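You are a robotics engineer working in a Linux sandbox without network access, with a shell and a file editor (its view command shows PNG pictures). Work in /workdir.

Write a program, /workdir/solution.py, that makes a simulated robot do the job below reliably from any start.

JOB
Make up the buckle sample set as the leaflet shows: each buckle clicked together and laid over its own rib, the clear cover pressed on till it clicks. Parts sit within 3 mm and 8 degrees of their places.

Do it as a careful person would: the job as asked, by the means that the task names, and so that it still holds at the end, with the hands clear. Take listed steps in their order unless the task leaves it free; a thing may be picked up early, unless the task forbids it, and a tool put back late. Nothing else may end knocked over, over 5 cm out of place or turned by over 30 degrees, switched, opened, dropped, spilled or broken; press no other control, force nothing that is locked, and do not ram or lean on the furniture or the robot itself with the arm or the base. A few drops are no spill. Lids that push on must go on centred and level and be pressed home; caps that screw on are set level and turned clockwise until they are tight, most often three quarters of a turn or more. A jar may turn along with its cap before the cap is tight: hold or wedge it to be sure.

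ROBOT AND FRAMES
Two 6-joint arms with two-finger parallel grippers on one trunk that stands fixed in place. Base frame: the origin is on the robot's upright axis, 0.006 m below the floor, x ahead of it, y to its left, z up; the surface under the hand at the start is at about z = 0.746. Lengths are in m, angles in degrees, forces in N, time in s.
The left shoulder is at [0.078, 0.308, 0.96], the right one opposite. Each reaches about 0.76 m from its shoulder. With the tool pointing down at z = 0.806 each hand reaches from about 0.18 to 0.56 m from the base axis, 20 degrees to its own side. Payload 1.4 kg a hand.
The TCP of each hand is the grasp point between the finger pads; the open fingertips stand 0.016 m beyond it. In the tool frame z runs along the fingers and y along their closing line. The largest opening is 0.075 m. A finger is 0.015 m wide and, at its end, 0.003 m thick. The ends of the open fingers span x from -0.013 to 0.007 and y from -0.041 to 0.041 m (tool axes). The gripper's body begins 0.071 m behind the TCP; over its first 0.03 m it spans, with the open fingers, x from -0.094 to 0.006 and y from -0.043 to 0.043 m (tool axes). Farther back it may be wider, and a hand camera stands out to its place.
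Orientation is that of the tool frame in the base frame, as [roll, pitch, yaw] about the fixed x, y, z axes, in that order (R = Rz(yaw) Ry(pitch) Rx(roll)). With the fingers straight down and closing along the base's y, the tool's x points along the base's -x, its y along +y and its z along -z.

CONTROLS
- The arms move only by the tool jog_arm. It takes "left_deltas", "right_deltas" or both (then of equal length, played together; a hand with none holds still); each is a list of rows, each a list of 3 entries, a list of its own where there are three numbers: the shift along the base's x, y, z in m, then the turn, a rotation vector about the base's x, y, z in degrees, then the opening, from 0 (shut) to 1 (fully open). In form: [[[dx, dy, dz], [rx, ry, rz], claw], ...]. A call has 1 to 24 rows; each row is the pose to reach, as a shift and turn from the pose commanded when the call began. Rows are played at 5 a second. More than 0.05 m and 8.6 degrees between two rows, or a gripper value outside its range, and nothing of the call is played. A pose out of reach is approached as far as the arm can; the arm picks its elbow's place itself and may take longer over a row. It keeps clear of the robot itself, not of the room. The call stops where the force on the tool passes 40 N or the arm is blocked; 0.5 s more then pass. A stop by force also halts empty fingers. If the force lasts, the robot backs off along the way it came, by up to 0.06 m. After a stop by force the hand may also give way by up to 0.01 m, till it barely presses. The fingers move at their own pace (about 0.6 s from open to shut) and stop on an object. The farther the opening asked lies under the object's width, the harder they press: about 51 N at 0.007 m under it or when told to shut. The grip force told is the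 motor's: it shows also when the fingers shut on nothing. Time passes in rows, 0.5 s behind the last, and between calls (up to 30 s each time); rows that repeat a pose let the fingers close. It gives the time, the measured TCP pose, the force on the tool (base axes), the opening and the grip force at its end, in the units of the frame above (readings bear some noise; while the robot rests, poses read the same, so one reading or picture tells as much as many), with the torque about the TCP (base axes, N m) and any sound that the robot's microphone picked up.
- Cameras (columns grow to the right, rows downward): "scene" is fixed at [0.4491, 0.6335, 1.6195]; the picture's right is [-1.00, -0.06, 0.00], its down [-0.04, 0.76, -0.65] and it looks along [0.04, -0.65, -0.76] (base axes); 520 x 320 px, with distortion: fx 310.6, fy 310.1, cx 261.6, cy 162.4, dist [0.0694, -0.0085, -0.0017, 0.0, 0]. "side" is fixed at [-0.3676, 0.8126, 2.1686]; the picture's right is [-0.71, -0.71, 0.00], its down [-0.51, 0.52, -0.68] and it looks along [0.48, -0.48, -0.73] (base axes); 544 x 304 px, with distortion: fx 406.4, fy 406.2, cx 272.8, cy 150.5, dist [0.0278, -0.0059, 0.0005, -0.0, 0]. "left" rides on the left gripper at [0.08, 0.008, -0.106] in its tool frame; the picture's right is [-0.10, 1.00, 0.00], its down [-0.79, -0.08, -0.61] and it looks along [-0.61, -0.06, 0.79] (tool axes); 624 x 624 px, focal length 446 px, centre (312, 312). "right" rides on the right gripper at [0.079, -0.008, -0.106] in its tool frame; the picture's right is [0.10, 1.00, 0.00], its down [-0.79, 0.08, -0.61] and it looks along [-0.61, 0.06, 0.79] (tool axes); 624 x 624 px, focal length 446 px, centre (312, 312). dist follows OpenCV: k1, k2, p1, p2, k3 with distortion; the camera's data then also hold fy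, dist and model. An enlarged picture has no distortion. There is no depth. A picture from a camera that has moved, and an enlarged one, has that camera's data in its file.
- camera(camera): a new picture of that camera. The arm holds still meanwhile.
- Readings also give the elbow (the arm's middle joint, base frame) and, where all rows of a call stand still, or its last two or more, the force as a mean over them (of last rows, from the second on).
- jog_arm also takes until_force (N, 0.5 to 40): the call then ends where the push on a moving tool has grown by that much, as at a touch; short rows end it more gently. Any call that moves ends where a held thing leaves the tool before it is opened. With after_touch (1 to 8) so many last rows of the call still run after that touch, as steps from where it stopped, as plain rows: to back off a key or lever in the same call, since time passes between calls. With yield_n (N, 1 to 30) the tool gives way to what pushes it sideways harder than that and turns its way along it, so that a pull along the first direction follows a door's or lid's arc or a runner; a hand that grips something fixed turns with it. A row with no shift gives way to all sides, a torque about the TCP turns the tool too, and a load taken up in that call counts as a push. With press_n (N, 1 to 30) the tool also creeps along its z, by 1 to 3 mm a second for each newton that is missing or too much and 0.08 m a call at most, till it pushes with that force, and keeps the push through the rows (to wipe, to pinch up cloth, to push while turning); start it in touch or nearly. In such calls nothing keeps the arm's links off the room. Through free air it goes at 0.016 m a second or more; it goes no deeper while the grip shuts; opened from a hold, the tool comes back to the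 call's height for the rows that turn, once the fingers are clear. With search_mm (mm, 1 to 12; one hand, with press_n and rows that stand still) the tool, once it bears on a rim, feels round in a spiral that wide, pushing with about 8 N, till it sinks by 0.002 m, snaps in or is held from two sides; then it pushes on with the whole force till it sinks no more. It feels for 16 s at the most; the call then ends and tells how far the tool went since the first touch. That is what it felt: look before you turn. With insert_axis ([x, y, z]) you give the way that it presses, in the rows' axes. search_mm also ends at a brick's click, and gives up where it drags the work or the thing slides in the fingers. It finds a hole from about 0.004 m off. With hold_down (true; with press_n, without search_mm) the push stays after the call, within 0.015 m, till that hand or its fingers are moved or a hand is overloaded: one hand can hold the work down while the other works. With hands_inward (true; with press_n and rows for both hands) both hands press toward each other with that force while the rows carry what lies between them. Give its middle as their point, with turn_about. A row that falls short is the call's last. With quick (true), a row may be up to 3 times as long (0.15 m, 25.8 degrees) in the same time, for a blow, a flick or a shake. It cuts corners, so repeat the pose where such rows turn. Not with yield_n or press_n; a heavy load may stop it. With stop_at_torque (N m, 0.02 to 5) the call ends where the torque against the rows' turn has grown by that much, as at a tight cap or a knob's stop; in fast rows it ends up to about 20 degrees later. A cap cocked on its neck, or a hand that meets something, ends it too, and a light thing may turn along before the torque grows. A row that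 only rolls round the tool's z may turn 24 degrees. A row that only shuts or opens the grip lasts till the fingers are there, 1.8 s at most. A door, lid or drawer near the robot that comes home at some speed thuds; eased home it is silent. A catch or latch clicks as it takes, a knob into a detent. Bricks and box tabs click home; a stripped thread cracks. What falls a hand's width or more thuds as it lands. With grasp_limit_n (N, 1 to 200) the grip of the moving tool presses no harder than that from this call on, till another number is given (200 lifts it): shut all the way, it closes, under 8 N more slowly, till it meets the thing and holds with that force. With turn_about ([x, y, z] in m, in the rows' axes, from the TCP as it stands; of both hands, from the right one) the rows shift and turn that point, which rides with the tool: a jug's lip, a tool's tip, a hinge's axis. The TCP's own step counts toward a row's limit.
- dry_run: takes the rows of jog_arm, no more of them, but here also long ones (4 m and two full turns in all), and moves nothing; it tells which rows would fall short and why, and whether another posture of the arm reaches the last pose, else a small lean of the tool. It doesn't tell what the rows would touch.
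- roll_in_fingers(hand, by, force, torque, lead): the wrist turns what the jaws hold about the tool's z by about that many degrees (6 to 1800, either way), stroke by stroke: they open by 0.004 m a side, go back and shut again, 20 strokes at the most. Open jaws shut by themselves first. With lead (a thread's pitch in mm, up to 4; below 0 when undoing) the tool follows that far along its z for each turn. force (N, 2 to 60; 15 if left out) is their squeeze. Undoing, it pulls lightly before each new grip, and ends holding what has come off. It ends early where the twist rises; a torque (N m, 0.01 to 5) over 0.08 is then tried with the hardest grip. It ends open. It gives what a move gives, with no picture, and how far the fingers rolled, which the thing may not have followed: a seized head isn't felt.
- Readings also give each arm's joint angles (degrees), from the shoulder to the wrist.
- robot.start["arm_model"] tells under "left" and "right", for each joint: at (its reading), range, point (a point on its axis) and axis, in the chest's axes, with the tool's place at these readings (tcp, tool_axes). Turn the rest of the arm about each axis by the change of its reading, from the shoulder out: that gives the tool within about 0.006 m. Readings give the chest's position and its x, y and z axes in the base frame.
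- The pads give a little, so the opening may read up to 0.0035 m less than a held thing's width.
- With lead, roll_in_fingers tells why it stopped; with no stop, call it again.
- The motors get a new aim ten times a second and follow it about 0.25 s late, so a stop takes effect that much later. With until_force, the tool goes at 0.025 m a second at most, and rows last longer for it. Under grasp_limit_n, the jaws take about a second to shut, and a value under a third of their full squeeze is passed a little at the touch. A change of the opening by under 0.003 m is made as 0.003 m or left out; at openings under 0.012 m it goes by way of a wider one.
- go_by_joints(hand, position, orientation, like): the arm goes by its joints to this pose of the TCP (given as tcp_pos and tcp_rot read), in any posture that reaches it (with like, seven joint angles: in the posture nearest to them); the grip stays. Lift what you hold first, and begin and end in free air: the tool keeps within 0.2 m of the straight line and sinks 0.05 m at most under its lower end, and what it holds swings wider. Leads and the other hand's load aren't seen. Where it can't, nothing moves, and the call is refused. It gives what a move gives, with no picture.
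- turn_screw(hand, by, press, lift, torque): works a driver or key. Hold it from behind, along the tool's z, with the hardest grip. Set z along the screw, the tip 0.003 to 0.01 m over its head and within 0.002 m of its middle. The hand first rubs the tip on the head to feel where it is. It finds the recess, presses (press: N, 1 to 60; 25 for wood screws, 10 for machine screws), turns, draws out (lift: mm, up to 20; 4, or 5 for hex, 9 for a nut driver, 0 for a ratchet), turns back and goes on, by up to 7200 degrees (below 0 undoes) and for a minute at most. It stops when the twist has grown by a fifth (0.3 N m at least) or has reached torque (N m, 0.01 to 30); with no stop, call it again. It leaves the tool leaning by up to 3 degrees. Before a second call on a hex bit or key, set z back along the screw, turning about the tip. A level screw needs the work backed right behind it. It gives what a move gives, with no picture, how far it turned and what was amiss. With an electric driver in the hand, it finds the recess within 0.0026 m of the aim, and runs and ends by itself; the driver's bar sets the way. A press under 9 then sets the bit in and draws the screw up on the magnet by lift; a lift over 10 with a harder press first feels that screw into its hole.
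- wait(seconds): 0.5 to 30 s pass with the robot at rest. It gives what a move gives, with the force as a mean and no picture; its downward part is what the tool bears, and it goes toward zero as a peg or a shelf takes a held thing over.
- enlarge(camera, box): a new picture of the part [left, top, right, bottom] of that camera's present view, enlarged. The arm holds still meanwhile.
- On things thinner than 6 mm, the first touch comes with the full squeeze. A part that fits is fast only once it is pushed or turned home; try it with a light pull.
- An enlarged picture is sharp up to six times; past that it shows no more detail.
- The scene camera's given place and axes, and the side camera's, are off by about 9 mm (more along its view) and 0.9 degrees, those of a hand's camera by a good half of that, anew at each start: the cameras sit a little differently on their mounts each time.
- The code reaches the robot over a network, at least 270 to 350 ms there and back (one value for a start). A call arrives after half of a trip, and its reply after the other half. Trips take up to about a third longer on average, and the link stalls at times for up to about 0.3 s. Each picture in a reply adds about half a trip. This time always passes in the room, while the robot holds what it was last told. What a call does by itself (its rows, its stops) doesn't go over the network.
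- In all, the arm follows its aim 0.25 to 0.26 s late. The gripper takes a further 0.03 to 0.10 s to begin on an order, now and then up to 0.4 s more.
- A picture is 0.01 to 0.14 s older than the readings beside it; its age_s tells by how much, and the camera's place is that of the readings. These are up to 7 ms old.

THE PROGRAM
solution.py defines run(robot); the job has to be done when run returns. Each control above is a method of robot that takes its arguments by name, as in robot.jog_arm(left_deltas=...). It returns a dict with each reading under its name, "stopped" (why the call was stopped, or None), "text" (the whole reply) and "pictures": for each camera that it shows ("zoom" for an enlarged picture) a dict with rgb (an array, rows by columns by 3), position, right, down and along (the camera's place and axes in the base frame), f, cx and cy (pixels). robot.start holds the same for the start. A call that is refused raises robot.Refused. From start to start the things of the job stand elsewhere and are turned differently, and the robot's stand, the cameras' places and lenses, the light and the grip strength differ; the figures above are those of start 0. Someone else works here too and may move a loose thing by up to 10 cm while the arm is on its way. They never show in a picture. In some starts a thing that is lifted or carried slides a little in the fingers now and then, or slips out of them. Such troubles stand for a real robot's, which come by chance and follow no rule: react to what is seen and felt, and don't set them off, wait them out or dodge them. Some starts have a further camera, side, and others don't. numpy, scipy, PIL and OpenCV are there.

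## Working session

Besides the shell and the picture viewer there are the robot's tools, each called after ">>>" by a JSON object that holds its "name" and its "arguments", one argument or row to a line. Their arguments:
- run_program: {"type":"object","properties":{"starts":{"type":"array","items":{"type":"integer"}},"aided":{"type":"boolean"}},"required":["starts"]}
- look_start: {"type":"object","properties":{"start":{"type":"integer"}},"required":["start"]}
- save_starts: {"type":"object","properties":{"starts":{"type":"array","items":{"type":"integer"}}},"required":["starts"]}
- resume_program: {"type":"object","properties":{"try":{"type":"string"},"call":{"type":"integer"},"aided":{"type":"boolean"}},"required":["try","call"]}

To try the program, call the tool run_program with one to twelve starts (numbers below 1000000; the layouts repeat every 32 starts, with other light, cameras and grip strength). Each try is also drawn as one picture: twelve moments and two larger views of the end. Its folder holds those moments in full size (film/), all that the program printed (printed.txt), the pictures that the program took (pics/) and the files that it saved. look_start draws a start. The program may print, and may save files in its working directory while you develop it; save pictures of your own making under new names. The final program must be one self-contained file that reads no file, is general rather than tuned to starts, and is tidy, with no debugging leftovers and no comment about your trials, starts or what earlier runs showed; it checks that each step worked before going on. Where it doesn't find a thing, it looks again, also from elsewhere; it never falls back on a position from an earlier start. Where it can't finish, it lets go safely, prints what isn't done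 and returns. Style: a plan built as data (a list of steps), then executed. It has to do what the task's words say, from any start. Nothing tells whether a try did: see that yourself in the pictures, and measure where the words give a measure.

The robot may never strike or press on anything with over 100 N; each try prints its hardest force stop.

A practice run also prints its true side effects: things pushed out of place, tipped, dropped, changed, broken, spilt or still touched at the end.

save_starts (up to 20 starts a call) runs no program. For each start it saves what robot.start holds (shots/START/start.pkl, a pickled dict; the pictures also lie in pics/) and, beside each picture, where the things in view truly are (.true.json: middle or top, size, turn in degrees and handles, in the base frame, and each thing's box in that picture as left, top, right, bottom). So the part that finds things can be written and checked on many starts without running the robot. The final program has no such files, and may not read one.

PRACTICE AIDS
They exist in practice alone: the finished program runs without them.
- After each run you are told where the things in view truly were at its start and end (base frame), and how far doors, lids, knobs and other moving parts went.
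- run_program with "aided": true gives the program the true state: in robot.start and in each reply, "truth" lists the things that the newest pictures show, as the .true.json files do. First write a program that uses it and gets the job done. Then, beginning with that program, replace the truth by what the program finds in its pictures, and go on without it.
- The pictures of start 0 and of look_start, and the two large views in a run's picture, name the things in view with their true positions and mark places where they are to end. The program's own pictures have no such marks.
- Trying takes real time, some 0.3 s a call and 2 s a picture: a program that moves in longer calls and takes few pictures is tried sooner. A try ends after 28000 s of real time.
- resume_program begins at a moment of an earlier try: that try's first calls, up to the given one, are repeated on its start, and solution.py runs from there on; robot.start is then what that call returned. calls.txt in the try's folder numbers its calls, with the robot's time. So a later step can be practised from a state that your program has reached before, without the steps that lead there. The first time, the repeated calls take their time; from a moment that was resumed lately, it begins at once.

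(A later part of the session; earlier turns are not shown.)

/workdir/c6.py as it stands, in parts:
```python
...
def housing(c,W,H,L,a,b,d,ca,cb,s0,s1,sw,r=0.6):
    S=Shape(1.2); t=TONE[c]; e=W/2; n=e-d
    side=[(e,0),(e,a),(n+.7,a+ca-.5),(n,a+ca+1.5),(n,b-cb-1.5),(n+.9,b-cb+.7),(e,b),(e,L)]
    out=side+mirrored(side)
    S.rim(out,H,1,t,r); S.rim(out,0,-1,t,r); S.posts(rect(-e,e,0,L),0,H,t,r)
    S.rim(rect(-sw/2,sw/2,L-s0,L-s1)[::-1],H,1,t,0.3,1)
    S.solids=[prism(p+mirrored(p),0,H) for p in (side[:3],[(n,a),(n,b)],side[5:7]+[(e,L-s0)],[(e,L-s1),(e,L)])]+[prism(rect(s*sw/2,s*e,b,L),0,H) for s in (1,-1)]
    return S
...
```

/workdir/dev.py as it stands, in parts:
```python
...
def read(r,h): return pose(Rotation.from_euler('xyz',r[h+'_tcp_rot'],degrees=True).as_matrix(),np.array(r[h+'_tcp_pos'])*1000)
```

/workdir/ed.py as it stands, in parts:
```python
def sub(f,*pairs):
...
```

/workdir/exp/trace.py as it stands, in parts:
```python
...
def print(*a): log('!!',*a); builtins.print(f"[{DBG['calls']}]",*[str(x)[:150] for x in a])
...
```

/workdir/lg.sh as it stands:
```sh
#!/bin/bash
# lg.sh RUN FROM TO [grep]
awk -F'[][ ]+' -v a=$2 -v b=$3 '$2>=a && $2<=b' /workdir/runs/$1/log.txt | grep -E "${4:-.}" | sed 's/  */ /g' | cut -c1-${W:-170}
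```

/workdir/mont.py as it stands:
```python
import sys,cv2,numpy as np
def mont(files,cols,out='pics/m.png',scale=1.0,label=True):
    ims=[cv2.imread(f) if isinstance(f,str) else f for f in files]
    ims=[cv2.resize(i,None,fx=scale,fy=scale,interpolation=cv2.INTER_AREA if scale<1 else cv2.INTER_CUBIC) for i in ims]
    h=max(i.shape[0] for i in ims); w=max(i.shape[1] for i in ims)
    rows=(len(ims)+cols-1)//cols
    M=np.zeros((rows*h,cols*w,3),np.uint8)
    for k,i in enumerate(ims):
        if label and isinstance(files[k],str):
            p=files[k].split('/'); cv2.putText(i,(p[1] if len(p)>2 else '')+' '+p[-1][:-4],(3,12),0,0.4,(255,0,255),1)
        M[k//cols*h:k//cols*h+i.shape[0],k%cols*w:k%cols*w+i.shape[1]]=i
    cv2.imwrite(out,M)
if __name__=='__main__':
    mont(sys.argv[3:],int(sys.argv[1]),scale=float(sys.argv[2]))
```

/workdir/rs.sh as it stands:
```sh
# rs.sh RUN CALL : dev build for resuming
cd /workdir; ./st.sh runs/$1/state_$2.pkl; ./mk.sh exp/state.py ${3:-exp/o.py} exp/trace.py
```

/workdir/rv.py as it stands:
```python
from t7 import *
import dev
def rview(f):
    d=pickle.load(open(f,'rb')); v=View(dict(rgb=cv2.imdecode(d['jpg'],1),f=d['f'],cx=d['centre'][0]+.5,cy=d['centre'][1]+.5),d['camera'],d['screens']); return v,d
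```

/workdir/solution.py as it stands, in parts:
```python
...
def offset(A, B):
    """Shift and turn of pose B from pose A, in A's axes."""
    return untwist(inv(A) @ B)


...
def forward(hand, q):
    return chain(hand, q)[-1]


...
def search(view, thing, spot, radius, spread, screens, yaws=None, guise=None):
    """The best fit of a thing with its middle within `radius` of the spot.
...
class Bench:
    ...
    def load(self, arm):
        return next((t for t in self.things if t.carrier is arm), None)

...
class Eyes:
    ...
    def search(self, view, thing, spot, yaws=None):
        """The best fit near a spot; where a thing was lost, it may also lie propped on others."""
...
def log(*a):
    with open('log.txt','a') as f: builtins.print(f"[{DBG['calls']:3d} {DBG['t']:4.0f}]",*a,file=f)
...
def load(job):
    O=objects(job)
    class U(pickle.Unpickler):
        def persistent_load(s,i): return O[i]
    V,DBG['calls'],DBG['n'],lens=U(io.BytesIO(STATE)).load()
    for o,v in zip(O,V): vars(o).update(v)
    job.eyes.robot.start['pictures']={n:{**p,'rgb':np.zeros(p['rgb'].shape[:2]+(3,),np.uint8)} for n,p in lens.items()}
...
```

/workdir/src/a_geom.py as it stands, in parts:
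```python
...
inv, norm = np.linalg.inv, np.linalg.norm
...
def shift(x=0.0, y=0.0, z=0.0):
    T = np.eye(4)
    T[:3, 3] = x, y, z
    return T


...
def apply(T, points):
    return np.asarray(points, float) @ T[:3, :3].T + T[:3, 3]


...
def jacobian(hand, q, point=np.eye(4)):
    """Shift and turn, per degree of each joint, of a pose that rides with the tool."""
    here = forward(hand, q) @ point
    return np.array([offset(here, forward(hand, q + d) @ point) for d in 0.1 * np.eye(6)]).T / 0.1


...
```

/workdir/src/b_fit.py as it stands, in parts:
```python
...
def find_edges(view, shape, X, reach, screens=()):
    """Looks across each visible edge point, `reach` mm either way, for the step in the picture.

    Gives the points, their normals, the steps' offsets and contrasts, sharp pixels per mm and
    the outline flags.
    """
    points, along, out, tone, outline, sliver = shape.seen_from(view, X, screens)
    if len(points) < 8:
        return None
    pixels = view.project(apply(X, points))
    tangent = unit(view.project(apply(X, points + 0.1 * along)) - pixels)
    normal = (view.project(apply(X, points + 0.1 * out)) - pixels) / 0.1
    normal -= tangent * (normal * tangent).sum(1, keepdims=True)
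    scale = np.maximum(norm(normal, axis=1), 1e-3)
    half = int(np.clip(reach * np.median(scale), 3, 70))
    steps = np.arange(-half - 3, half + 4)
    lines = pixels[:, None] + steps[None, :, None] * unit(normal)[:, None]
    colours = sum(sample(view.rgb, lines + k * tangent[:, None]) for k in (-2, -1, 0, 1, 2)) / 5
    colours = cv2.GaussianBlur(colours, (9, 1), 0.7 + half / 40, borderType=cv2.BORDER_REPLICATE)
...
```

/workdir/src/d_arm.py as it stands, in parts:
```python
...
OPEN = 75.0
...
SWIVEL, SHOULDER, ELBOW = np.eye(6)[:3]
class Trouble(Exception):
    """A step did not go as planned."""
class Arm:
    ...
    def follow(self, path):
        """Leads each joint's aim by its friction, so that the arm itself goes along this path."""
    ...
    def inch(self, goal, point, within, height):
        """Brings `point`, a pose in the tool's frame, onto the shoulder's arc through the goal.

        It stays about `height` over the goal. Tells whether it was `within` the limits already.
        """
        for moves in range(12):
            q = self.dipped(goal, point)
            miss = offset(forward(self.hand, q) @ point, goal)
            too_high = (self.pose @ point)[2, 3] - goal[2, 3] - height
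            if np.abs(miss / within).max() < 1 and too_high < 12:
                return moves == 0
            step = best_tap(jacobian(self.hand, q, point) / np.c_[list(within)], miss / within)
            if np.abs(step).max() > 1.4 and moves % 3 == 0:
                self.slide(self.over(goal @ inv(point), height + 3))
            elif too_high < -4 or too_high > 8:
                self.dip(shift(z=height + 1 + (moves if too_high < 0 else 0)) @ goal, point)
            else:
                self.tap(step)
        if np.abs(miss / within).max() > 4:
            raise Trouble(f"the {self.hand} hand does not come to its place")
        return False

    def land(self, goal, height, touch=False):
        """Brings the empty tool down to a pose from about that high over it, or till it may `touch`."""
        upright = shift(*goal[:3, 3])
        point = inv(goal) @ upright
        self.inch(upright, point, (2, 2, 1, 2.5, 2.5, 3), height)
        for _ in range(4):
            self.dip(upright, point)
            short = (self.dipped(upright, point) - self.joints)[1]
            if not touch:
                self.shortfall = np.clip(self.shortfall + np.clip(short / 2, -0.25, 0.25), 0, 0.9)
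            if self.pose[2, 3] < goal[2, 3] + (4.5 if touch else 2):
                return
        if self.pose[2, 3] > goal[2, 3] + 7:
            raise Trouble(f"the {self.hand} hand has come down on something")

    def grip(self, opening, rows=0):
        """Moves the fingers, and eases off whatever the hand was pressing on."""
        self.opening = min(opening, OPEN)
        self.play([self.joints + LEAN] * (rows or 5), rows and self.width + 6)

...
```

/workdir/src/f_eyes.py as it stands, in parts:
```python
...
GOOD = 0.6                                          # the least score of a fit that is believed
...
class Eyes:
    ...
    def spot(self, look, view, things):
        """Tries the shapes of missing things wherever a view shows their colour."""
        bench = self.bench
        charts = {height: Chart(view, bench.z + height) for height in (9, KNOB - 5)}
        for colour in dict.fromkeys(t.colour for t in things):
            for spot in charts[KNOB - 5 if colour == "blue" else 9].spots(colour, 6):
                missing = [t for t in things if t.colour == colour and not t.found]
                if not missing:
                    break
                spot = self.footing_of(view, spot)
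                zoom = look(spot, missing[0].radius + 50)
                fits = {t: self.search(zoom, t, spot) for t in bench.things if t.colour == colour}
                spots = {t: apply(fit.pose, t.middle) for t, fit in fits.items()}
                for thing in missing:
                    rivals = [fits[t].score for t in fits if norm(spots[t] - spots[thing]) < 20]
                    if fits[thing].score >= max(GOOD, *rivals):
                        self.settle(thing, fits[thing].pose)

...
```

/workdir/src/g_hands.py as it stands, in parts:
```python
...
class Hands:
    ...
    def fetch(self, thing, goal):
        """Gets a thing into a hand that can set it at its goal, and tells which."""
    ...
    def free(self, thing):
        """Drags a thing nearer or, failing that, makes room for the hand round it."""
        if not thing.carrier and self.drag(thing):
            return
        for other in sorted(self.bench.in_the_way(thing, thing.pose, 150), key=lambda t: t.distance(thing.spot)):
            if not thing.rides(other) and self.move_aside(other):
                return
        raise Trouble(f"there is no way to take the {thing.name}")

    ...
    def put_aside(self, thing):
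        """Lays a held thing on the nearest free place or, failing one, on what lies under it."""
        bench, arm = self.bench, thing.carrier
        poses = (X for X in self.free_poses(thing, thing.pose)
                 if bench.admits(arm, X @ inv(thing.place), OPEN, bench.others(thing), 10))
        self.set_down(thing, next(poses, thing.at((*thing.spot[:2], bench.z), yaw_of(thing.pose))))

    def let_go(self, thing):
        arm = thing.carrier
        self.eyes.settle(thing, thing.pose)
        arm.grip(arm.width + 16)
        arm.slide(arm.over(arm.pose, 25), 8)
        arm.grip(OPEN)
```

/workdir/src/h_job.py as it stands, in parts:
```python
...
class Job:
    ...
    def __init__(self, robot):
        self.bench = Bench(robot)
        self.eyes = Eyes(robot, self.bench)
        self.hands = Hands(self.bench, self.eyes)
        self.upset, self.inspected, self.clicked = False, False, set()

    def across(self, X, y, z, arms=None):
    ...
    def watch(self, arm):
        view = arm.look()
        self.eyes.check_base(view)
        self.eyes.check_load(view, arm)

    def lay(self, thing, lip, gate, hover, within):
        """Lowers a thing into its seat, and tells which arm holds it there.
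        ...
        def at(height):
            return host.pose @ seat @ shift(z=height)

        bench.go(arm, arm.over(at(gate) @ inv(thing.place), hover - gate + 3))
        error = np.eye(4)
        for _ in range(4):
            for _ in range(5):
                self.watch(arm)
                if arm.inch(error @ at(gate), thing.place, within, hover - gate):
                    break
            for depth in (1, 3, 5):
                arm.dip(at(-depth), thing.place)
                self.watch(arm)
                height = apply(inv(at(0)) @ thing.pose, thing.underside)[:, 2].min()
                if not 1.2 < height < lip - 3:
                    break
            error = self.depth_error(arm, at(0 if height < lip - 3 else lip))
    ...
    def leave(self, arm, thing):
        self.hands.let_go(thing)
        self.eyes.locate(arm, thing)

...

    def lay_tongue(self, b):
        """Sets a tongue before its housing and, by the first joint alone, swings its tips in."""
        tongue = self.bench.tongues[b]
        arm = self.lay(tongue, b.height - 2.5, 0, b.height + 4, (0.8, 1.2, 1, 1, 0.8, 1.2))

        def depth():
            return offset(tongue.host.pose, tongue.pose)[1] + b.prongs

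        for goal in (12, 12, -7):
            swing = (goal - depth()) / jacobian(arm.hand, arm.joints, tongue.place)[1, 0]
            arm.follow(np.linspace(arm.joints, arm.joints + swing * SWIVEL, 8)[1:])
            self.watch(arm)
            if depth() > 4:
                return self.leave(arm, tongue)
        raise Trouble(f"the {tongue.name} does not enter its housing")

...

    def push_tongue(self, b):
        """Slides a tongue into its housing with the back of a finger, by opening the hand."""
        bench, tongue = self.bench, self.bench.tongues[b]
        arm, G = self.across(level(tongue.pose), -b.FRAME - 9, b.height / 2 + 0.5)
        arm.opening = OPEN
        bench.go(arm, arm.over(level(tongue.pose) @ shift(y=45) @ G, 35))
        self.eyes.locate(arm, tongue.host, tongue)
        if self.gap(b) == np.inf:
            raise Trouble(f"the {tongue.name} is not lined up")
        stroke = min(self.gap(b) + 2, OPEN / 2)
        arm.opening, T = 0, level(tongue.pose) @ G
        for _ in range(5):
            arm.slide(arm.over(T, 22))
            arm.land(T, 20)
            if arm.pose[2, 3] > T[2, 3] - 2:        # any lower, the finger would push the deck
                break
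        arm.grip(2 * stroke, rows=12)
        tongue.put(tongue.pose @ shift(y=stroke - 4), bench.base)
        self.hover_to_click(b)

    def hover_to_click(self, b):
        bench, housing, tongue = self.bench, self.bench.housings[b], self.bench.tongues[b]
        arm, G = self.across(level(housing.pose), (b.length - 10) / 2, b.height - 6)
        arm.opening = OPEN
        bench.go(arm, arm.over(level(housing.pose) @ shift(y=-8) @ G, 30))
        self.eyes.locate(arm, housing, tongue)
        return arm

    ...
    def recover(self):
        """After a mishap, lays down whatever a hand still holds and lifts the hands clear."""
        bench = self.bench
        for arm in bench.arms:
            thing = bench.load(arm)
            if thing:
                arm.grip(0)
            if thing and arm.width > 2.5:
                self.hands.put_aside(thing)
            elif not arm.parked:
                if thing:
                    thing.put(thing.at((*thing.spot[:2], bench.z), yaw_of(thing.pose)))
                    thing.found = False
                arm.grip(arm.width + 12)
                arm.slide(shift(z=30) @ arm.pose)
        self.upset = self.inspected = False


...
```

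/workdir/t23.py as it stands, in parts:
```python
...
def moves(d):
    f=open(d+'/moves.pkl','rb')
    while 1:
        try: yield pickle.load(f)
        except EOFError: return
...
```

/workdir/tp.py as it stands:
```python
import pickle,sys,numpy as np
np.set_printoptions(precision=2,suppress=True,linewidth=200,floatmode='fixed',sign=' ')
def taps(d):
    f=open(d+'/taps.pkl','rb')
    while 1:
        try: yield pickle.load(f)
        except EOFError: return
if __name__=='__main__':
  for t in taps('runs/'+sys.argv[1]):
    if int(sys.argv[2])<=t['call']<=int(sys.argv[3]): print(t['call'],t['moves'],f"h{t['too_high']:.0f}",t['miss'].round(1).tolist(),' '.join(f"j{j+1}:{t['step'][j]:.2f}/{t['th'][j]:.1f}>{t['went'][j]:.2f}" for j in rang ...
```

```bash
cd /workdir; ./lg.sh 042_start64 285 349 | cut -c1-175;  python3 tp.py 042_start64 160 177 | cut -c1-130; ./lg.sh 042_start58 196 202
```

```text
[287 689] land [-0.02 0.08 0.04] [ 0.18 -0.22 -0.29] F [-2.4 0.7 1.3]
[288 691] grip 48.3
[289 691] take width 48.3 49
[295 709] choose black tongue ('right', 'yaw', 90, 'x', 0, 'tilt', 0, 73.0, None)
[297 713] locate r v094 black tongue:1.00/280 [ 408. -147.5 -2.9 -134.5 0.8]
[299 720] land [-1.08 0.71 -0.54] [ 0.28 -0.27 -0.28] F [1.4 0.2 2.9]
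[300 722] grip 48.3
[301 722] take width 48.3 49
[303 727] watch v096 base:0.97/225 black tongue:0.99/137 seat[-10.6 -0.49 22.55 -0.13 3.24 0.13] B [ 377.1 -7.5 0.6 -134.5 0.4]
[306 734] watch v097 base:0.99/231 black tongue:0.98/135 seat[-12.18 1.06 22.49 0.31 3.58 0.07] B [ 376.2 -6.2 0.9 -134.3 0.4]
[308 739] watch v098 base:0.95/153 black tongue:0.94/161 seat[ 0.36 0.29 0.77 -0.11 -0.13 0.07] B [ 375.5 -6.9 -0. -134.1 0.3]
[310 743] watch v099 base:0.95/190 black tongue:0.98/132 seat[ 0.1 11.75 0.63 -0.27 0.03 -1.99] B [ 376.7 -8.3 0.6 -134.3 0.3]
[314 751] locate r v100 base:0.95/254 black tongue:0.99/190 seat[ -6.68 13.8 0.11 0.5 0.05 -11.54]
[314 751] STEP push the black tongue in cpu 73
[316 758] locate r v101 base:0.93/312 black housing:0.97/138 black tongue:0.81/250 seat[-4.55 13.51 0.11 0.5 0.04 -9.84]
[319 771] land [-1.35 -0.5 -2.57] [ 0.31 -0.09 0.06] F [-0.2 0.1 -0.5]
[321 777] land [-2.39 -0.33 -2.69] [ 0.04 0.49 -0.36] F [-0.2 0.2 0.2]
[323 783] land [-1.61 1.05 0.11] [-0.06 0.04 -0.4 ] F [ 0.9 -0.9 0. ]
[326 790] locate r v102 base:0.84/377 black housing:0.98/104 black tongue:0.76/238 seat[-4.08 15.82 0.13 0.5 0.04 -9.28]
[326 790] STEP push the black tongue in cpu 85
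[328 802] locate r v103 base:0.95/358 black housing:0.94/143 black tongue:0.75/244 seat[-4.04 15.72 0.13 0.5 0.04 -9.33]
[330 817] land [-2.29 1.03 0.08] [-0.37 0.37 -0.13] F [-0.5 -1.2 0. ]
[333 824] locate r v104 base:0.85/402 black housing:0.99/103 black tongue:0.75/241 seat[-4.11 15.64 0.13 0.5 0.04 -9.32]
[333 824] STEP push the black tongue in cpu 102
[335 835] locate r v105 base:0.95/366 black housing:0.96/132 black tongue:0.75/244 seat[-4.01 15.54 0.13 0.5 0.04 -9.26]
[337 850] land [-2.43 0.88 -0.27] [-0.37 0.18 -0.1 ] F [ 0.1 -0.3 -0.2]
[340 856] locate r v106 base:0.86/409 black housing:0.99/94 black tongue:0.73/243 seat[-4.06 15.61 0.13 0.5 0.04 -9.2 ]
[340 856] STEP push the black tongue in cpu 118
[342 867] locate r v107 base:0.99/328 black housing:0.96/137 black tongue:0.73/242 seat[-3.89 15.49 0.12 0.5 0.04 -9.24]
[344 883] land [-1.35 2.16 1.57] [-0.49 -0.1 -0.09] F [ 0.4 0.8 -0.5]
[347 889] locate r v108 base:0.85/412 black housing:1.00/94 black tongue:0.74/243 seat[-3.83 15.67 0.13 0.5 0.04 -8.94]
[347 889] STEP take the hands away cpu 135
[349 906] !! Not done: push the black tongue in; click the black buckle shut; check the buckles; press the cover on
[349 906] END real 1045 cpu 135
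160 2 h3 [-0.1, -0.9, 0.0, -0.2, 0.0, -0.4] j4:0.17/2.8>0.19
162 0 h2 [0.0, -0.9, 0.0, -1.2, -0.0, -0.4] j4:0.18/2.8>0.20
163 1 h2 [0.7, 0.3, -0.0, -0.9, -0.1, -0.4] j4:-0.11/2.4>-0.40 j5:-0.36/1.8>-0.30 j6:0.39/1.4>0.30
164 2 h2 [-0.3, -1.5, 0.0, -1.3, 0.3, -0.1] j4:0.29/2.8>0.30
167 1 h3 [-1.9, -0.1, -0.0, -0.4, -0.2, 0.1] j4:0.00/2.1>-0.10 j5:0.40/1.5>0.30 j6:0.38/1.5>0.30
168 2 h3 [-0.7, -0.8, 0.0, -0.6, -0.4, 0.4] j3:0.00/1.6>-0.12 j4:0.18/2.8>0.17 j5:0.14/1.6>0.09
169 3 h3 [-0.6, -0.3, -0.0, -0.5, -0.5, 0.4] j4:0.09/2.8>0.22 j5:0.15/1.7>0.21
170 4 h3 [0.5, 0.7, 0.0, -0.3, -0.8, 0.4] j3:0.00/1.6>0.58 j4:-0.12/2.1>-0.23 j6:-0.29/1.9>-0.50
171 5 h1 [0.1, 1.5, -0.0, -0.2, -0.8, -0.1] j4:-0.28/2.0>-0.17
172 6 h1 [-0.1, 0.7, -0.0, -0.4, -0.8, -0.2] j3:0.00/1.6>0.21 j4:-0.13/2.1>-0.51 j6:0.20/1.6>0.29
173 7 h-1 [0.1, -1.2, 0.0, -0.9, -0.7, 0.0] j3:0.00/1.6>0.50 j4:0.23/2.6>0.40 j6:-0.19/1.7>-0.29
174 8 h-1 [0.2, 2.7, -0.0, -0.1, -0.9, -0.2] j3:-0.75/1.6>-0.11 j6:0.23/1.5>0.30
175 9 h-1 [0.9, 2.1, 0.0, -0.2, -0.8, 0.0] j3:-0.62/1.9>0.80 j4:0.00/1.9>-0.10 j5:-0.15/1.9>-0.19
176 10 h-4 [1.0, 4.5, 0.0, 0.2, -0.7, -0.0] j3:-1.25/2.1>0.85
[197 460] watch v082 base:1.00/105 black housing:1.00/110 seat[-0.06 -0.08 2.2 -2.2 -0.39 0.6 ] B [ 361.6 9.2 2.9 -139.2 0. ]
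[201 468] locate l v083 base:0.99/166 black housing:0.97/122 seat[ 0.19 0.14 0. -0. 0. 0.8 ]
[201 468] STEP line up the red tongue cpu 49
[201 468] choose red tongue None
[201 468] drag False [ 793.5 -123.7 0.1 -36.1 1. ]
[201 468] choose black tongue None
[201 468] choose green tongue None
[201 468] !! line up the red tongue: there is no way to take the red tongue
[201 468] STEP let go safely cpu 49
```

```bash
cd /workdir && ./lg.sh 042_start58 45 66 'search|spot' | head -30; python3 - <<'P'
from tp import *
for t in taps('runs/042_start64'):
    if 166<=t['call']<=176: print(t['call'],t['q'],'lead',t['lead'],'went',t['went'],t['F'])
P
python3 mont.py 3 0.7 runs/042_start64/v099.jpg runs/042_start64/v100.jpg runs/042_start64/v103.jpg; cat crop.py
```

```text
[ 50 116] search v030 red housing [382. 320. 733.] 0.9 134
[ 50 116] search v030 red tongue [382. 320. 733.] 0.32 204
[ 51 116] search v031 red housing [558. -12. 733.] 0.47 116
[ 51 116] search v031 red tongue [558. -12. 733.] 0.58 176
[ 52 116] search v032 red housing [ 794. -108. 733.] 0.7 138
[ 52 116] search v032 red tongue [ 794. -108. 733.] 0.64 167
[ 53 116] search v033 green housing [730. 104. 733.] 0.43 173
[ 53 116] search v033 green tongue [730. 104. 733.] 0.92 180
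[ 54 116] search v034 green housing [538. 500. 733.] 0.28 191
[ 54 116] search v034 green tongue [538. 500. 733.] 0.22 268
[ 55 116] search v035 green housing [466. 440. 733.] 0.26 191
[ 55 116] search v035 green tongue [466. 440. 733.] 0.15 257
[ 56 116] search v036 green housing [474. 248. 733.] 0.27 168
[ 56 116] search v036 green tongue [474. 248. 733.] 0.16 273
[ 57 116] search v037 green housing [250. 424. 733.] 0.59 157
[ 57 116] search v037 green tongue [250. 424. 733.] 0.2 279
[ 58 116] search v038 green housing [502. 476. 733.] 0.23 190
[ 58 116] search v038 green tongue [502. 476. 733.] 0.17 275
[ 59 116] search v039 black housing [ 782. -108. 733.] 0.39 181
[ 59 116] search v039 black tongue [ 782. -108. 733.] 0.76 213
[ 60 116] search v040 black housing [478. 256. 733.] 0.26 193
[ 60 116] search v040 black tongue [478. 256. 733.] 0.18 314
[ 61 116] search v041 black housing [426. 444. 733.] 0.27 233
[ 61 116] search v041 black tongue [426. 444. 733.] 0.19 301
[ 62 116] search v042 black housing [254. 428. 733.] 0.99 183
[ 62 116] search v042 black tongue [254. 428. 733.] 0.28 330
[ 63 116] search v043 cover [642. 260. 733.] 0.84 320
[ 63 116] spot v043 missing ['green housing']
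[ 65 116] search v045 green housing [506. 356. 733.] 0.89 158
[ 65 116] search v045 green tongue [506. 356. 733.] 0.33 269
167 [-50.29  70.53  38.34  71.94  -0.50 -10.84] lead [ 0.63  0.39 -1.38  1.55  0.25  0.81] went [-0.00 -0.00 -0.00 -0.10  0.30  0.30] [ 0.70 -1.00  0.10]
168 [-50.29  70.53  38.34  71.84  -0.20 -10.54] lead [ 0.32 -0.40 -0.10  0.70  0.40  0.44] went [-0.04  0.00 -0.12  0.17  0.09 -0.00] [-1.00  1.50 -0.50]
169 [-50.32  70.53  38.22  72.02  -0.11 -10.54] lead [ 0.36 -0.40  0.02  0.52  0.49  0.55] went [ 0.03  0.01  0.02  0.22  0.21  0.00] [-0.80  0.20  0.00]
170 [-50.30  70.53  38.24  72.24   0.10 -10.54] lead [ 0.29 -0.41 -0.12  0.43  0.36  0.55] went [ 0.02 -0.00  0.58 -0.23  0.01 -0.50] [ 0.10 -0.10  0.00]
171 [-50.28  70.53  38.82  72.01   0.11 -11.04] lead [ 0.30 -0.40 -0.68  0.76  0.49  0.91] went [ 0.00 -0.00  0.02 -0.17  0.00 -0.10] [ 0.00  0.00 -1.00]
172 [-50.27  70.53  38.84  71.84   0.11 -11.14] lead [ 0.32 -0.40 -0.12  0.63  0.50  0.65] went [ 0.03  0.03  0.21 -0.51 -0.02  0.29] [ 0.80 -1.00 -0.20]
173 [-50.24  70.56  39.05  71.33   0.09 -10.85] lead [ 0.29 -0.43 -0.31  1.04  0.52  0.36] went [-0.04  0.01  0.50  0.40  0.02 -0.29] [-2.50  3.20 -0.70]
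174 [-50.28  70.57  39.55  71.73   0.11 -11.14] lead [ 0.36 -0.41 -0.60  0.32  0.48  0.75] went [ 0.06  0.00 -0.11 -0.02 -0.02  0.30] [ 0.00 -0.80 -0.40]
175 [-50.22  70.57  39.44  71.71   0.09 -10.84] lead [ 0.26 -0.40 -0.29  0.62  0.52  0.37] went [ 0.04  0.00  0.80 -0.10 -0.19  0.00] [ 1.70 -1.90  0.30]
176 [-50.19  70.57  40.24  71.61  -0.09 -10.84] lead [ 0.28 -0.40 -1.20  0.70  0.61  0.55] went [ 0.02 -0.01  0.85 -0.03 -0.09  0.01] [ 0.50 -0.60  1.50]
from rv import *
import sys
def crop(v,S,X,scr,size=700,gamma=.6,dots=True):
    P,o,dd,c,s,ol=find_edges(v,S,X,2.0,scr); allp=v.project(apply(X,S.rows[:,:3])); lo,hi=allp.min(0)-12,allp.max(0)+12; k=size/(hi-lo).max()
    img=cv2.warpAffine((255*(np.clip(v.rgb[...,::-1],0,255)/255)**gamma).astype(np.uint8),np.array([[k,0,-lo[0]*k],[0,k,-lo[1]*k]]),(size,size),flags=cv2.INTER_CUBIC)
    hit=(np.abs(dd)<np.maximum(.5,.9/s))&(c>.025*(1+3*S.hue.any()*ol))
    for p,q,h in zip(v.project(apply(X,P)),v.project(apply(X,P+o*dd[:,None])),hit):
        if dots: cv2.circle(img,tuple(int(a) for a in (p-lo)*k),1,(0,255,0) if h else (255,0,255),-1)
        if dots and not h: cv2.line(img,tuple(int(a) for a in (p-lo)*k),tuple(int(a) for a in (q-lo)*k),(255,0,0))
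    return img
if __name__=='__main__':
    ims=[]
    for f in sorted(sum((glob.glob(a) for a in sys.argv[2:]),[])):
        v,d=rview(f)
        for n,X,scr,sc in d['fits']:
            if sys.argv[1] in n:
                F=Fit(v,TH[n].shape,X,(8,8,8,5,5,5),(3,2,1,1),scr); ims.append(crop(v,TH[n].shape,F.pose,scr)); cv2.putText(ims[-1],f'{f[5:]} {n} {F.score:.2f}',(3,15),0,.5,(255,0,0))
    mont.mont(ims,3 if len(ims)>4 else 2)
```

View /workdir/pics/m.png

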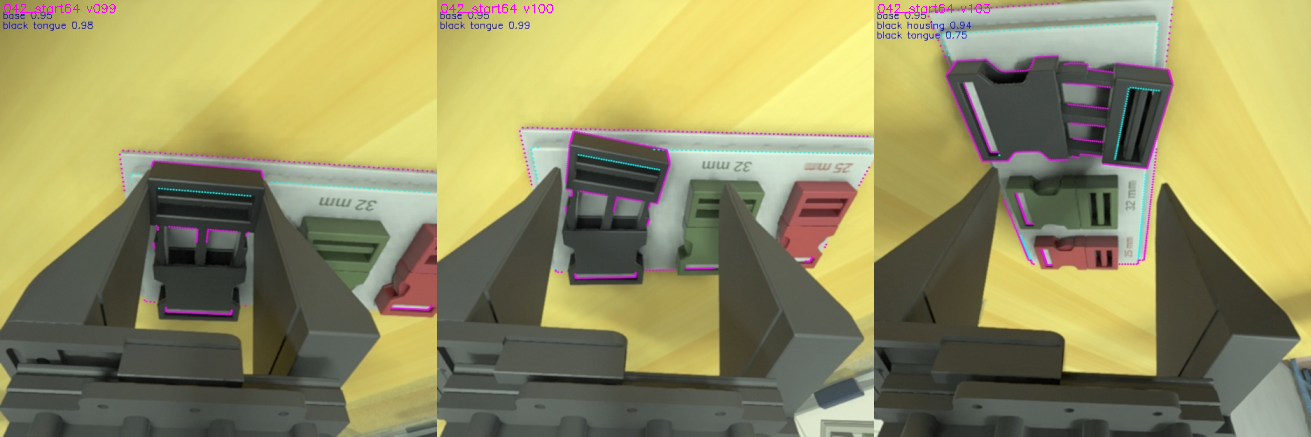

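```bash
cd /workdir && python3 - <<'P'
import glob,re,numpy as np
np.set_printoptions(precision=1,suppress=True,linewidth=200)
for col in ('red','green','black'):
  out=[]
  for r in sorted(glob.glob('runs/03[79]_*')+glob.glob('runs/04*_*')):
    L=open(r+'/log.txt').read().split('\n'); last=None
    for l in L:
        m=re.search(col+r' tongue:\S+ seat\[(.*?)\]',l)
        if not m: continue
        v=np.array(m[1].split(),float)
        if 'watch' in l: last=v
        elif last is not None: out.append((last[0],v[0]-last[0],last[5],v[5]-last[5],last[1],v[1]-last[1])); last=None
  o=np.array(out); print(col,len(o)); 
  for i,n in enumerate(('x','dx','yaw','dyaw','y','dy')): print('  ',n,np.sort(o[:,i])[[0,1,2,3,len(o)//2,-4,-3,-2,-1]])
import pickle
from solution import *
np.set_printoptions(precision=2,suppress=True,linewidth=200)
f=open('runs/042_start64/moves.pkl','rb'); M=[]
while 1:
    try: M.append(pickle.load(f))
    except EOFError: break
I=[i for i,m in enumerate(M) if m[1]=='lay_tongue']
for i in I:
  for h,fn,q0,path,q,ra,F,Tq in M[i:i+2]:
    builtins.print(fn,q0,q,'d',offset(forward(h,M[i][4]),forward(h,q0))[:3],offset(forward(h,M[i][4]),forward(h,q))[:3],F)
P
```

```text
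red 31
   x [-2.6 -2.4 -2.1 -1.9 -0.5  0.3  0.4  0.4  0.5]
   dx [-0.4 -0.1 -0.   0.   0.1  0.3  0.3  0.3  0.4]
   yaw [-2.  -1.9 -1.9 -1.9 -1.5 -1.2 -1.  -1.  -0.6]
   dyaw [-0.3 -0.2 -0.2 -0.2  0.   0.2  0.2  0.2  0.2]
   y [ 9.2 10.2 10.4 10.4 12.4 13.8 13.8 14.1 14.4]
   dy [-1.5 -1.3 -1.1 -1.  -0.3  0.3  0.3  0.7  2.9]
green 32
   x [-3.3 -3.2 -2.9 -2.5 -1.6 -0.5 -0.3  0.1  0.2]
   dx [-0.6 -0.4 -0.3 -0.3  0.1  0.3  0.3  0.4  0.6]
   yaw [-2.8 -2.7 -2.7 -2.5 -2.  -1.3 -1.3 -1.2 -0.8]
   dyaw [-0.4 -0.3 -0.2 -0.2  0.1  0.3  0.4  0.4  0.5]
   y [10.  10.4 10.5 11.4 13.  14.4 14.7 14.8 14.9]
   dy [-0.7 -0.7 -0.7 -0.6 -0.3 -0.1 -0.1  0.   0.1]
black 30
   x [-3.8 -3.3 -3.1 -2.7 -0.9  0.3  0.3  0.4  0.5]
   dx [-6.8 -3.2 -2.  -1.5 -0.6 -0.   0.   0.2  0.6]
   yaw [-3.4 -3.2 -3.  -3.  -2.2 -1.8 -1.8 -1.7 -1.6]
   dyaw [-9.5 -2.6 -1.8 -1.8 -0.1  0.2  0.2  0.3  1.3]
   y [ 8.   8.5  9.2 10.3 13.2 14.5 14.8 14.8 23.4]
   dy [-16.3  -3.2  -2.8  -2.1  -0.4   0.2   0.2   1.3   2.1]
lay_tongue [48.62 63.14 55.86 60.39 -5.25 89.28] [46.99 63.13 55.85 60.48 -5.36 89.28] d [14.45 -0.53 -1.28] [-0. -0.  0.] [-1.1 -0.8 -0.5]
slide [47.01 63.13 55.87 60.5  -5.35 89.38] [46.99 60.19 55.92 60.28 -5.36 89.29] d [ 0.2  -0.11  0.02] [ -2.45   9.84 -24.45] [ 0.9 -0.5  0. ]
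lay_tongue [45.38 50.7  82.85 47.1   0.64 88.58] [43.49 50.68 82.9  47.07  0.64 88.59] d [14.46 -1.22  0.1 ] [0. 0. 0.] [ 0.9  0.  -0.1]
slide [43.5  50.71 82.88 47.12  0.64 88.58] [43.48 47.19 82.94 46.9   0.64 88.58] d [ 0.08 -0.14  0.06] [ -0.14  11.45 -25.9 ] [ 0.7  0.2 -0.5]
lay_tongue [ 44.41  37.42 108.07  34.41  -0.25  87.78] [ 42.26  37.37 108.12  34.39  -0.07  87.88] d [13.29 -1.31  0.21] [-0.  0.  0.] [ 0.   0.8 -1.2]
slide [ 42.39  37.4  108.12  34.37  -0.06  87.89] [ 42.41  33.04 108.17  34.1   -0.05  87.88] d [ 0.9  -0.06  0.17] [  0.51  14.83 -26.67] [ 0.8  1.  -0.5]
```

```bash
cd /workdir && python3 - <<'P'
from tp import *
import glob
A=[]
for r in sorted(glob.glob('runs/03[79]_*')+glob.glob('runs/04*_*')):
  try: A+=[dict(t,r=r) for t in taps(r)]
  except: continue
q3=np.array([t['q'][2] for t in A]); w=np.array([t['went'][2] for t in A]); s=np.array([t['step'] for t in A])
for lo,hi in zip((30,36,40,44,48,55,65,80),(36,40,44,48,55,65,80,170)):
    m=(q3>=lo)&(q3<hi); z=m&(s[:,2]==0)
    print(lo,hi,z.sum(),'creep',w[z].mean().round(3),(np.abs(w[z])>.15).mean().round(2),'| j3 taps',[(round(a,2),round(b,2)) for a,b in zip(s[m&~z,2].tolist(),w[m&~z].tolist())][:12])
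for t in A:
    if t['step'][2]==0 and abs(t['went'][2])>.2: print(t['r'][5:],t['call'],t['hand'][0],t['q'].round(),t['step'],round(t['went'][2],2))
P
./lg.sh 039_start49 165 182
```

```text
30 36 2 creep -0.179 1.0 | j3 taps [(0.26, -0.48), (-1.14, 0.2), (-1.4, -0.92)]
36 40 24 creep 0.035 0.25 | j3 taps [(0.54, 0.0), (0.66, 0.5), (0.41, 0.9), (-0.75, -0.11), (-0.62, 0.8)]
40 44 34 creep 0.067 0.32 | j3 taps [(-1.16, -0.63), (-1.25, 0.85)]
44 48 66 creep -0.005 0.12 | j3 taps [(-1.08, 0.0), (-1.13, -0.19), (-0.96, -0.61)]
48 55 204 creep 0.026 0.14 | j3 taps [(-0.64, -0.21), (-0.73, -0.34), (-1.03, 0.03), (-0.98, -0.15), (-0.86, -0.01), (-0.85, -1.69), (-0.33, -0.94), (1.36, 0.4), (0.38, 0.53), (-0.62, 0.01), (-0.68, -1.1)]
55 65 282 creep 0.024 0.1 | j3 taps [(-0.71, -0.38), (-0.71, -0.27), (-0.19, 0.2), (-0.38, 0.07), (0.37, -0.53), (0.92, 0.83)]
65 80 130 creep 0.004 0.01 | j3 taps [(0.85, 0.8)]
80 170 317 creep 0.003 0.0 | j3 taps [(-0.49, -0.43), (-1.1, -0.69), (1.05, 0.83), (-1.19, -0.58), (-1.3, -0.23), (-0.87, -0.55), (0.77, 0.53), (0.95, 0.63), (0.77, 0.86)]
037_start41 129 l [-25.00  63.00  56.00  59.00  -0.00  12.00] [ 0.00  0.00  0.00 -0.71 -0.39  0.00] 0.3
037_start41 178 r [54.00 66.00 45.00 59.00 -0.00  4.00] [ 0.00  0.00  0.00 -0.33 -0.82  0.00] 0.3
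037_start41 287 r [  31.00   70.00   34.00   73.00   -0.00 -107.00] [ 0.00  0.00  0.00  0.69  0.00  0.00] -0.79
037_start42 104 l [-50.00  63.00  52.00  64.00  -1.00 -12.00] [-0.22  0.00  0.00  0.00  0.00  0.00] 0.4
037_start42 279 r [18.00 57.00 59.00 61.00 -0.00 69.00] [ 0.00  0.00  0.00  0.22 -0.55  0.00] -0.32
037_start44 182 l [-36.00  63.00  52.00  63.00  -0.00   8.00] [ 0.00  0.00  0.00 -0.44  0.00  0.00] 0.47
037_start46 120 l [-56.00  63.00  52.00  64.00  -1.00  -7.00] [ 0.00  0.00  0.00 -0.17 -0.21  0.00] -0.23
039_start38 89 l [-37.00  59.00  55.00  64.00  -1.00   8.00] [ 0.00  0.00  0.00 -0.38 -0.31  0.00] 0.36
039_start38 90 l [-37.00  59.00  55.00  64.00  -1.00   8.00] [ 0.00  0.00  0.00 -0.23 -0.14  0.00] 0.7
039_start38 93 l [-36.00  59.00  56.00  63.00  -1.00   8.00] [-0.56  0.00  0.00  0.00  0.97 -0.18] 0.28
039_start38 130 l [-43.00  59.00  58.00  62.00  -1.00   1.00] [ 0.00  0.00  0.00  0.14 -0.19  0.00] 0.45
039_start38 131 l [-43.00  59.00  59.00  62.00  -1.00   1.00] [ 0.00  0.00  0.00 -0.60  0.00 -0.19] 0.42
039_start38 134 l [-43.00  58.00  60.00  61.00  -1.00   0.00] [ 0.00  0.00  0.00  0.00 -0.44  0.00] 0.4
039_start38 156 l [-43.00  58.00  57.00  63.00  -1.00   0.00] [ 0.00  0.00  0.00  0.00 -0.28  0.00] 0.45
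039_start38 157 l [-43.00  58.00  58.00  63.00  -1.00   1.00] [ 0.00  0.00  0.00 -0.31  0.00  0.18] 0.68
039_start38 290 r [-17.00  73.00  44.00  22.00  32.00 -31.00] [ 0.00  0.00  0.00 -0.89 -0.75  0.00] 0.68
039_start38 293 r [-17.00  73.00  44.00  21.00  31.00 -31.00] [ 0.00  0.00  0.00 -0.89  0.25  0.00] 1.0
039_start44 192 r [53.00 62.00 52.00 57.00 -0.00  6.00] [ 0.00  0.00  0.00  0.00 -0.83  0.00] -0.21
039_start50 223 r [-17.00  67.00  46.00  62.00   2.00 -47.00] [-0.24  0.00  0.00 -0.50  0.00  0.00] 0.42
039_start51 143 l [-28.00  64.00  53.00  60.00  -1.00  17.00] [ 0.00  0.00  0.00 -0.79 -0.83  0.00] 0.61
039_start51 150 l [-53.00  58.00  58.00  59.00  -0.00  -8.00] [ 0.00  0.00  0.00 -0.48 -0.53  0.00] -0.43
039_start51 151 l [-53.00  58.00  58.00  59.00  -1.00  -8.00] [ 0.00  0.00  0.00  0.19  0.00  0.00] 0.64
040_start38 90 l [-36.00  59.00  55.00  63.00  -0.00   8.00] [ 0.00  0.00  0.00  0.15 -0.48  0.00] 1.02
040_start38 96 l [-36.00  60.00  56.00  62.00  -1.00   8.00] [ 0.00  0.00  0.00 -0.14  0.27  0.00] 0.24
040_start38 114 l [-43.00  58.00  58.00  62.00  -0.00   0.00] [ 0.00  0.00  0.00  0.00 -0.27  0.00] 0.35
040_start38 130 l [ 2.00 71.00 43.00 24.00 -5.00  6.00] [ 0.00  0.00  0.00  0.37 -0.77  0.00] 0.3
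040_start38 131 l [ 2.00 71.00 44.00 24.00 -6.00  6.00] [ 0.00  0.00  0.00  0.00 -0.73  0.00] -0.3
040_start38 247 r [-16.00  72.00  41.00  36.00   3.00  91.00] [ 0.00  0.00  0.00  0.00 -0.88  0.00] 0.58
040_start38 248 r [-16.00  72.00  41.00  36.00   2.00  91.00] [ 0.00  0.00  0.00 -0.84 -0.29  0.00] 0.31
040_start52 87 l [-21.00  71.00  48.00  23.00  12.00 -15.00] [ 0.00  0.00  0.00  0.00 -0.93  0.00] 0.23
040_start53 62 r [ 29.00  71.00  44.00  27.00 -12.00  16.00] [ 0.00  0.00  0.00 -0.42 -1.33  0.00] 0.22
040_start53 120 l [-26.00  65.00  51.00  55.00  -2.00  17.00] [-0.42  0.00  0.00  0.00  0.00  0.00] -0.59
040_start54 82 r [28.00 72.00 36.00 69.00 -6.00 73.00] [ 0.00  0.00  0.00 -0.33 -0.51  0.00] 0.43
040_start54 109 l [-14.00  64.00  52.00  58.00  -0.00  10.00] [ 0.00  0.00  0.00 -0.33 -0.69  0.00] 0.31
040_start55 98 r [40.00 62.00 52.00 63.00 -8.00 81.00] [ 0.00  0.00  0.00 -0.22  0.00 -0.35] -0.62
040_start55 100 r [40.00 63.00 52.00 63.00 -8.00 80.00] [ 0.00  0.00  0.00  0.34  0.00  0.00] -0.29
040_start56 93 l [-35.00  62.00  56.00  62.00  -1.00   4.00] [ 0.00  0.00  0.00  0.00 -0.20  0.00] 0.2
040_start56 145 l [-50.00  63.00  54.00  60.00  -1.00 -11.00] [ 0.00  0.00  0.00  0.21  0.00  0.00] 0.2
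040_start56 150 l [-50.00  63.00  55.00  60.00  -1.00 -11.00] [ 0.00  0.00  0.00  0.00 -0.16  0.00] 0.3
040_start56 151 l [-50.00  63.00  55.00  60.00  -1.00 -11.00] [ 0.00  0.00  0.00 -0.17  0.00 -0.16] 0.31
040_start56 174 r [ 47.00  61.00  59.00  58.00   1.00  88.00] [ 0.00  0.00  0.00 -0.21  0.00  0.00] 0.51
040_start58 97 l [-37.00  69.00  42.00  70.00  -1.00  13.00] [ 0.00  0.00  0.00 -0.33  0.00  0.00] -0.29
040_start58 102 l [-37.00  69.00  41.00  70.00  -1.00  13.00] [ 0.00  0.00  0.00 -0.14 -0.23  0.00] 0.28
040_start58 107 l [-37.00  69.00  41.00  70.00  -1.00  13.00] [ 0.00  0.00  0.00 -0.18  0.00 -0.17] -0.74
040_start58 109 l [-37.00  69.00  41.00  70.00  -1.00  13.00] [-0.47  0.00  0.00  0.40  0.86  0.00] 0.23
040_start58 132 l [-37.00  71.00  37.00  73.00  -1.00  13.00] [ 0.00  0.00  0.00  0.13 -0.28  0.00] -0.4
040_start58 133 l [-37.00  71.00  37.00  73.00  -1.00  13.00] [-0.48  0.00  0.00 -0.11  0.95  0.00] -0.47
040_start58 171 l [-37.00  67.00  46.00  67.00  -0.00  12.00] [-0.45  0.00  0.00 -0.17  0.00  0.30] 0.24
041_start55 276 r [-41.00  63.00  56.00  59.00   0.00 -62.00] [ 0.00  0.00  0.00 -0.44 -0.47  0.00] -0.26
042_start61 97 l [-43.00  58.00  62.00  58.00   0.00  -5.00] [ 0.00  0.00  0.00 -0.12  0.00  0.00] 0.31
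042_start61 222 r [-16.00  62.00  58.00  48.00   1.00  -1.00] [ 0.00  0.00  0.00 -0.46 -1.11  0.00] -0.21
042_start62 113 l [-42.00  60.00  57.00  62.00  -0.00  -4.00] [ 0.00  0.00  0.00 -0.34 -0.33  0.38] 0.34
042_start63 257 r [ 26.00  67.00  45.00  29.00 -18.00  23.00] [ 0.00  0.00  0.00  0.00 -0.81  0.00] -0.81
042_start64 100 l [-43.00  61.00  59.00  59.00  -0.00  -4.00] [ 0.00  0.00  0.00 -0.15 -0.15  0.00] -0.21
042_start64 109 l [-43.00  61.00  58.00  59.00  -1.00  -4.00] [ 0.00  0.00  0.00 -0.15  0.00  0.20] 0.25
042_start64 112 l [-43.00  61.00  59.00  59.00  -1.00  -4.00] [ 0.00  0.00  0.00  0.24  0.00 -0.15] -0.21
042_start64 170 l [-50.00  71.00  38.00  72.00   0.00 -11.00] [ 0.00  0.00  0.00 -0.12  0.00 -0.29] 0.58
042_start64 172 l [-50.00  71.00  39.00  72.00   0.00 -11.00] [ 0.00  0.00  0.00 -0.13  0.00  0.20] 0.21
042_start64 173 l [-50.00  71.00  39.00  71.00   0.00 -11.00] [ 0.00  0.00  0.00  0.23  0.00 -0.19] 0.5
042_start65 111 l [-36.00  64.00  52.00  63.00   0.00   8.00] [ 0.00  0.00  0.00  0.08 -0.37  0.00] 0.62
042_start65 112 l [-36.00  64.00  52.00  63.00   0.00   8.00] [ 0.00  0.00  0.00 -0.31 -0.14  0.00] 0.28
042_start65 145 l [ -3.00  67.00  54.00  27.00  21.00 -31.00] [ 0.00  0.00  0.00 -0.45 -0.71  0.00] 0.51
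042_start66 164 r [ 47.00  60.00  58.00  61.00   1.00  92.00] [ 0.00  0.00  0.00 -0.55 -0.32  0.00] 0.59
[165 367] locate l v075 base:1.00/226 red housing:1.00/93 red tongue:0.98/115 seat[-0.34 26.2 0.23 0.5 -0. -0.15]
[171 383] land [ 3.43 -1.33 5.44] [ 1.16 0.2 -0.2 ] F [-1.2 0. 1.1]
[172 385] grip 0.0
[174 390] !! click the red buckle shut: the red buckle did not click
[174 390] STEP let go safely cpu 40
[176 394] STEP click the red buckle shut cpu 40
[178 396] locate l v076 base:1.00/227 red housing:0.98/94 red tongue:0.99/110 seat[-0.44 26.21 0.22 0.5 -0. -0.15]
[181 405] land [0.29 0.59 2.85] [ 0.32 0.13 -0.29] F [-0.9 -0.8 0.6]
[182 407] < jog_arm ['heard: snap']
[182 407] grip 45.9
```

```bash
cd /workdir && python3 - <<'P'
from ed import sub
sub('src/d_arm.py','''It stays about `height` over the goal. Tells whether it was `within` the limits already.''','''It stays about `height` over the goal. Tells how many moves brought it `within` the limits, if any.''',
'                return moves == 0\n','                return moves\n',
('        if np.abs(miss / within).max() > 4:','    def land('),'        return None\n\n',
'''        self.inch(upright, point, (2, 2, 1, 2.5, 2.5, 3), height)
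''','''        limits = (2, 2, 1, 2.5, 2.5, 3), (3.5, 3.5, 1, 4, 4, 5)
        if all(self.inch(upright, point, within, height) is None for within in limits):
            raise Trouble(f"the {self.hand} hand does not come to its place")
''')
sub('src/f_eyes.py','''                spots = {t: apply(fit.pose''','''                if missing[0] in bench.parts and any(GOOD <= fits[t].score < 0.85 for t in missing):
                    fits.update({t: self.search(zoom, t, spot) for t in bench.parts if t not in fits})
                spots = {t: apply(fit.pose''')
sub('src/g_hands.py','arm.grip(arm.width + 16)','arm.grip(arm.width + 24)',
'''        raise Trouble(f"there is no way to take the {thing.name}")''','''        thing.found = False
        raise Trouble(f"there is no way to take the {thing.name}")''')
sub('src/h_job.py','within, hover - gate):','within, hover - gate) == 0:',
'''        self.upset, self.inspected, self.clicked = False, False, set()
''','''        self.upset, self.inspected = False, False
        self.jammed, self.clicked = set(), set()
''',
('    def lay_tongue(self, b):','    def push_tongue'),'''    def tips(self, b):
        """Shift and turn of a tongue's tips from the mouth of its housing."""
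        return offset(self.bench.housings[b].pose, self.bench.tongues[b].pose @ shift(y=b.prongs))

    def swing(self, arm, b, depth):
        """By the first joint alone, brings the tips of a held tongue that deep into the housing."""
        angle = (depth - self.tips(b)[1]) / jacobian(arm.hand, arm.joints, self.bench.tongues[b].place)[1, 0]
        arm.follow(np.linspace(arm.joints, arm.joints + angle * SWIVEL, 8)[1:])
        self.watch(arm)

    def lay_tongue(self, b):
        """Sets a tongue before its housing and swings its tips in; a jammed one is drawn out first."""
        tongue, (x, y, z, *angles) = self.bench.tongues[b], self.tips(b)
        if abs(x) < 12 and 0 < y < b.prongs and z < 7 and norm(angles) < 30:
            self.swing(self.hands.fetch(tongue, tongue.pose), b, -9)
            self.hands.put_aside(tongue)
        self.jammed.discard(b)
        arm = self.lay(tongue, b.height - 2.5, 0, b.height + 4, (0.8, 1.2, 1, 1, 0.8, 1.2))
        for depth in (12, 12, -7):
            self.swing(arm, b, depth)
            if self.tips(b)[1] > 4:
                return self.leave(arm, tongue)
        raise Trouble(f"the {tongue.name} does not enter its housing")

    def gap(self, b):
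        """How far a tongue still has to slide into its housing; endless if it is not lined up."""
        tongue = self.bench.tongues[b]
        if b in self.clicked:
            return 0
        if b in self.jammed or tongue.carrier is not self.bench.base or not tongue.found:
            return np.inf
        x, y, z, *angles = self.tips(b)
        slack = 2.5 if y > 4 else 1                 # once inside, the housing guides it
        lined_up = -6 < y < b.prongs + 5 and max(abs(x) / 2.5, abs(z) / 3, norm(angles) / 9) < slack
        return b.prongs - y if lined_up and abs(angles[2]) < 8 else np.inf

''','''        stroke = min(self.gap(b) + 2, OPEN / 2)
''','''        gap = self.gap(b)
        stroke = min(gap + 2, OPEN / 2)
''','''        self.hover_to_click(b)

''','''        self.hover_to_click(b)
        if self.gap(b) > max(gap - 4, 9):
            self.jammed.add(b)

''')
P
./mk.sh; python3 lint.py | grep -v foreign; ./rs.sh 042_start64 326
```

```text
ARITY 768 re.search('heard.*(snap|click)', reply['text'])
unbound {'trouble'}
unused ['run']
long [1128, 1282, 1316, 1417, 1776, 1783]
```

>>> {"name": "resume_program", "arguments": {
  "try": "042_start64",
  "call": 326
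}}

```text
start 64: the program ran to its end; ended at 1040 s after 95 calls; force stops 0; side effects: none; picture: runs/043_start64/film.png
truly, at the start (base frame, m): grey sample base middle [0.484, -0.043, 0.749], turned -61.0 degrees; red buckle housing middle [0.555, 0.142, 0.742], turned -71.0 degrees; green buckle housing middle [0.391, 0.226, 0.743], turned -90.0 degrees; black buckle housing middle [0.598, 0.319, 0.744], turned -51.0 degrees; red buckle tongue middle [0.55, -0.213, 0.742], turned -88.0 degrees; green buckle tongue middle [0.428, -0.211, 0.743], turned -105.0 degrees; black buckle tongue middle [0.677, -0.417, 0.744], turned -101.0 degrees; clear sample cover middle [0.657, -0.024, 0.76], turned -83.0 degrees
truly, at the end (base frame, m): grey sample base middle [0.387, -0.022, 0.749], turned -122.0 degrees; red buckle housing middle [0.438, 0.028, 0.754], turned -123.0 degrees; green buckle housing middle [0.407, -0.024, 0.755], turned -122.0 degrees; black buckle housing middle [0.372, -0.084, 0.756], turned -123.0 degrees; red buckle tongue middle [0.42, 0.039, 0.754], turned -123.0 degrees; green buckle tongue middle [0.389, -0.013, 0.755], turned -122.0 degrees; black buckle tongue middle [0.354, -0.073, 0.756], turned -123.0 degrees; clear sample cover middle [0.387, -0.022, 0.764], turned -122.0 degrees
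[385] press the cover on: stopped in row 14 (right hand): the held thing left the tool; the commanded pose is now the measured one
[421] The set is made up.
```

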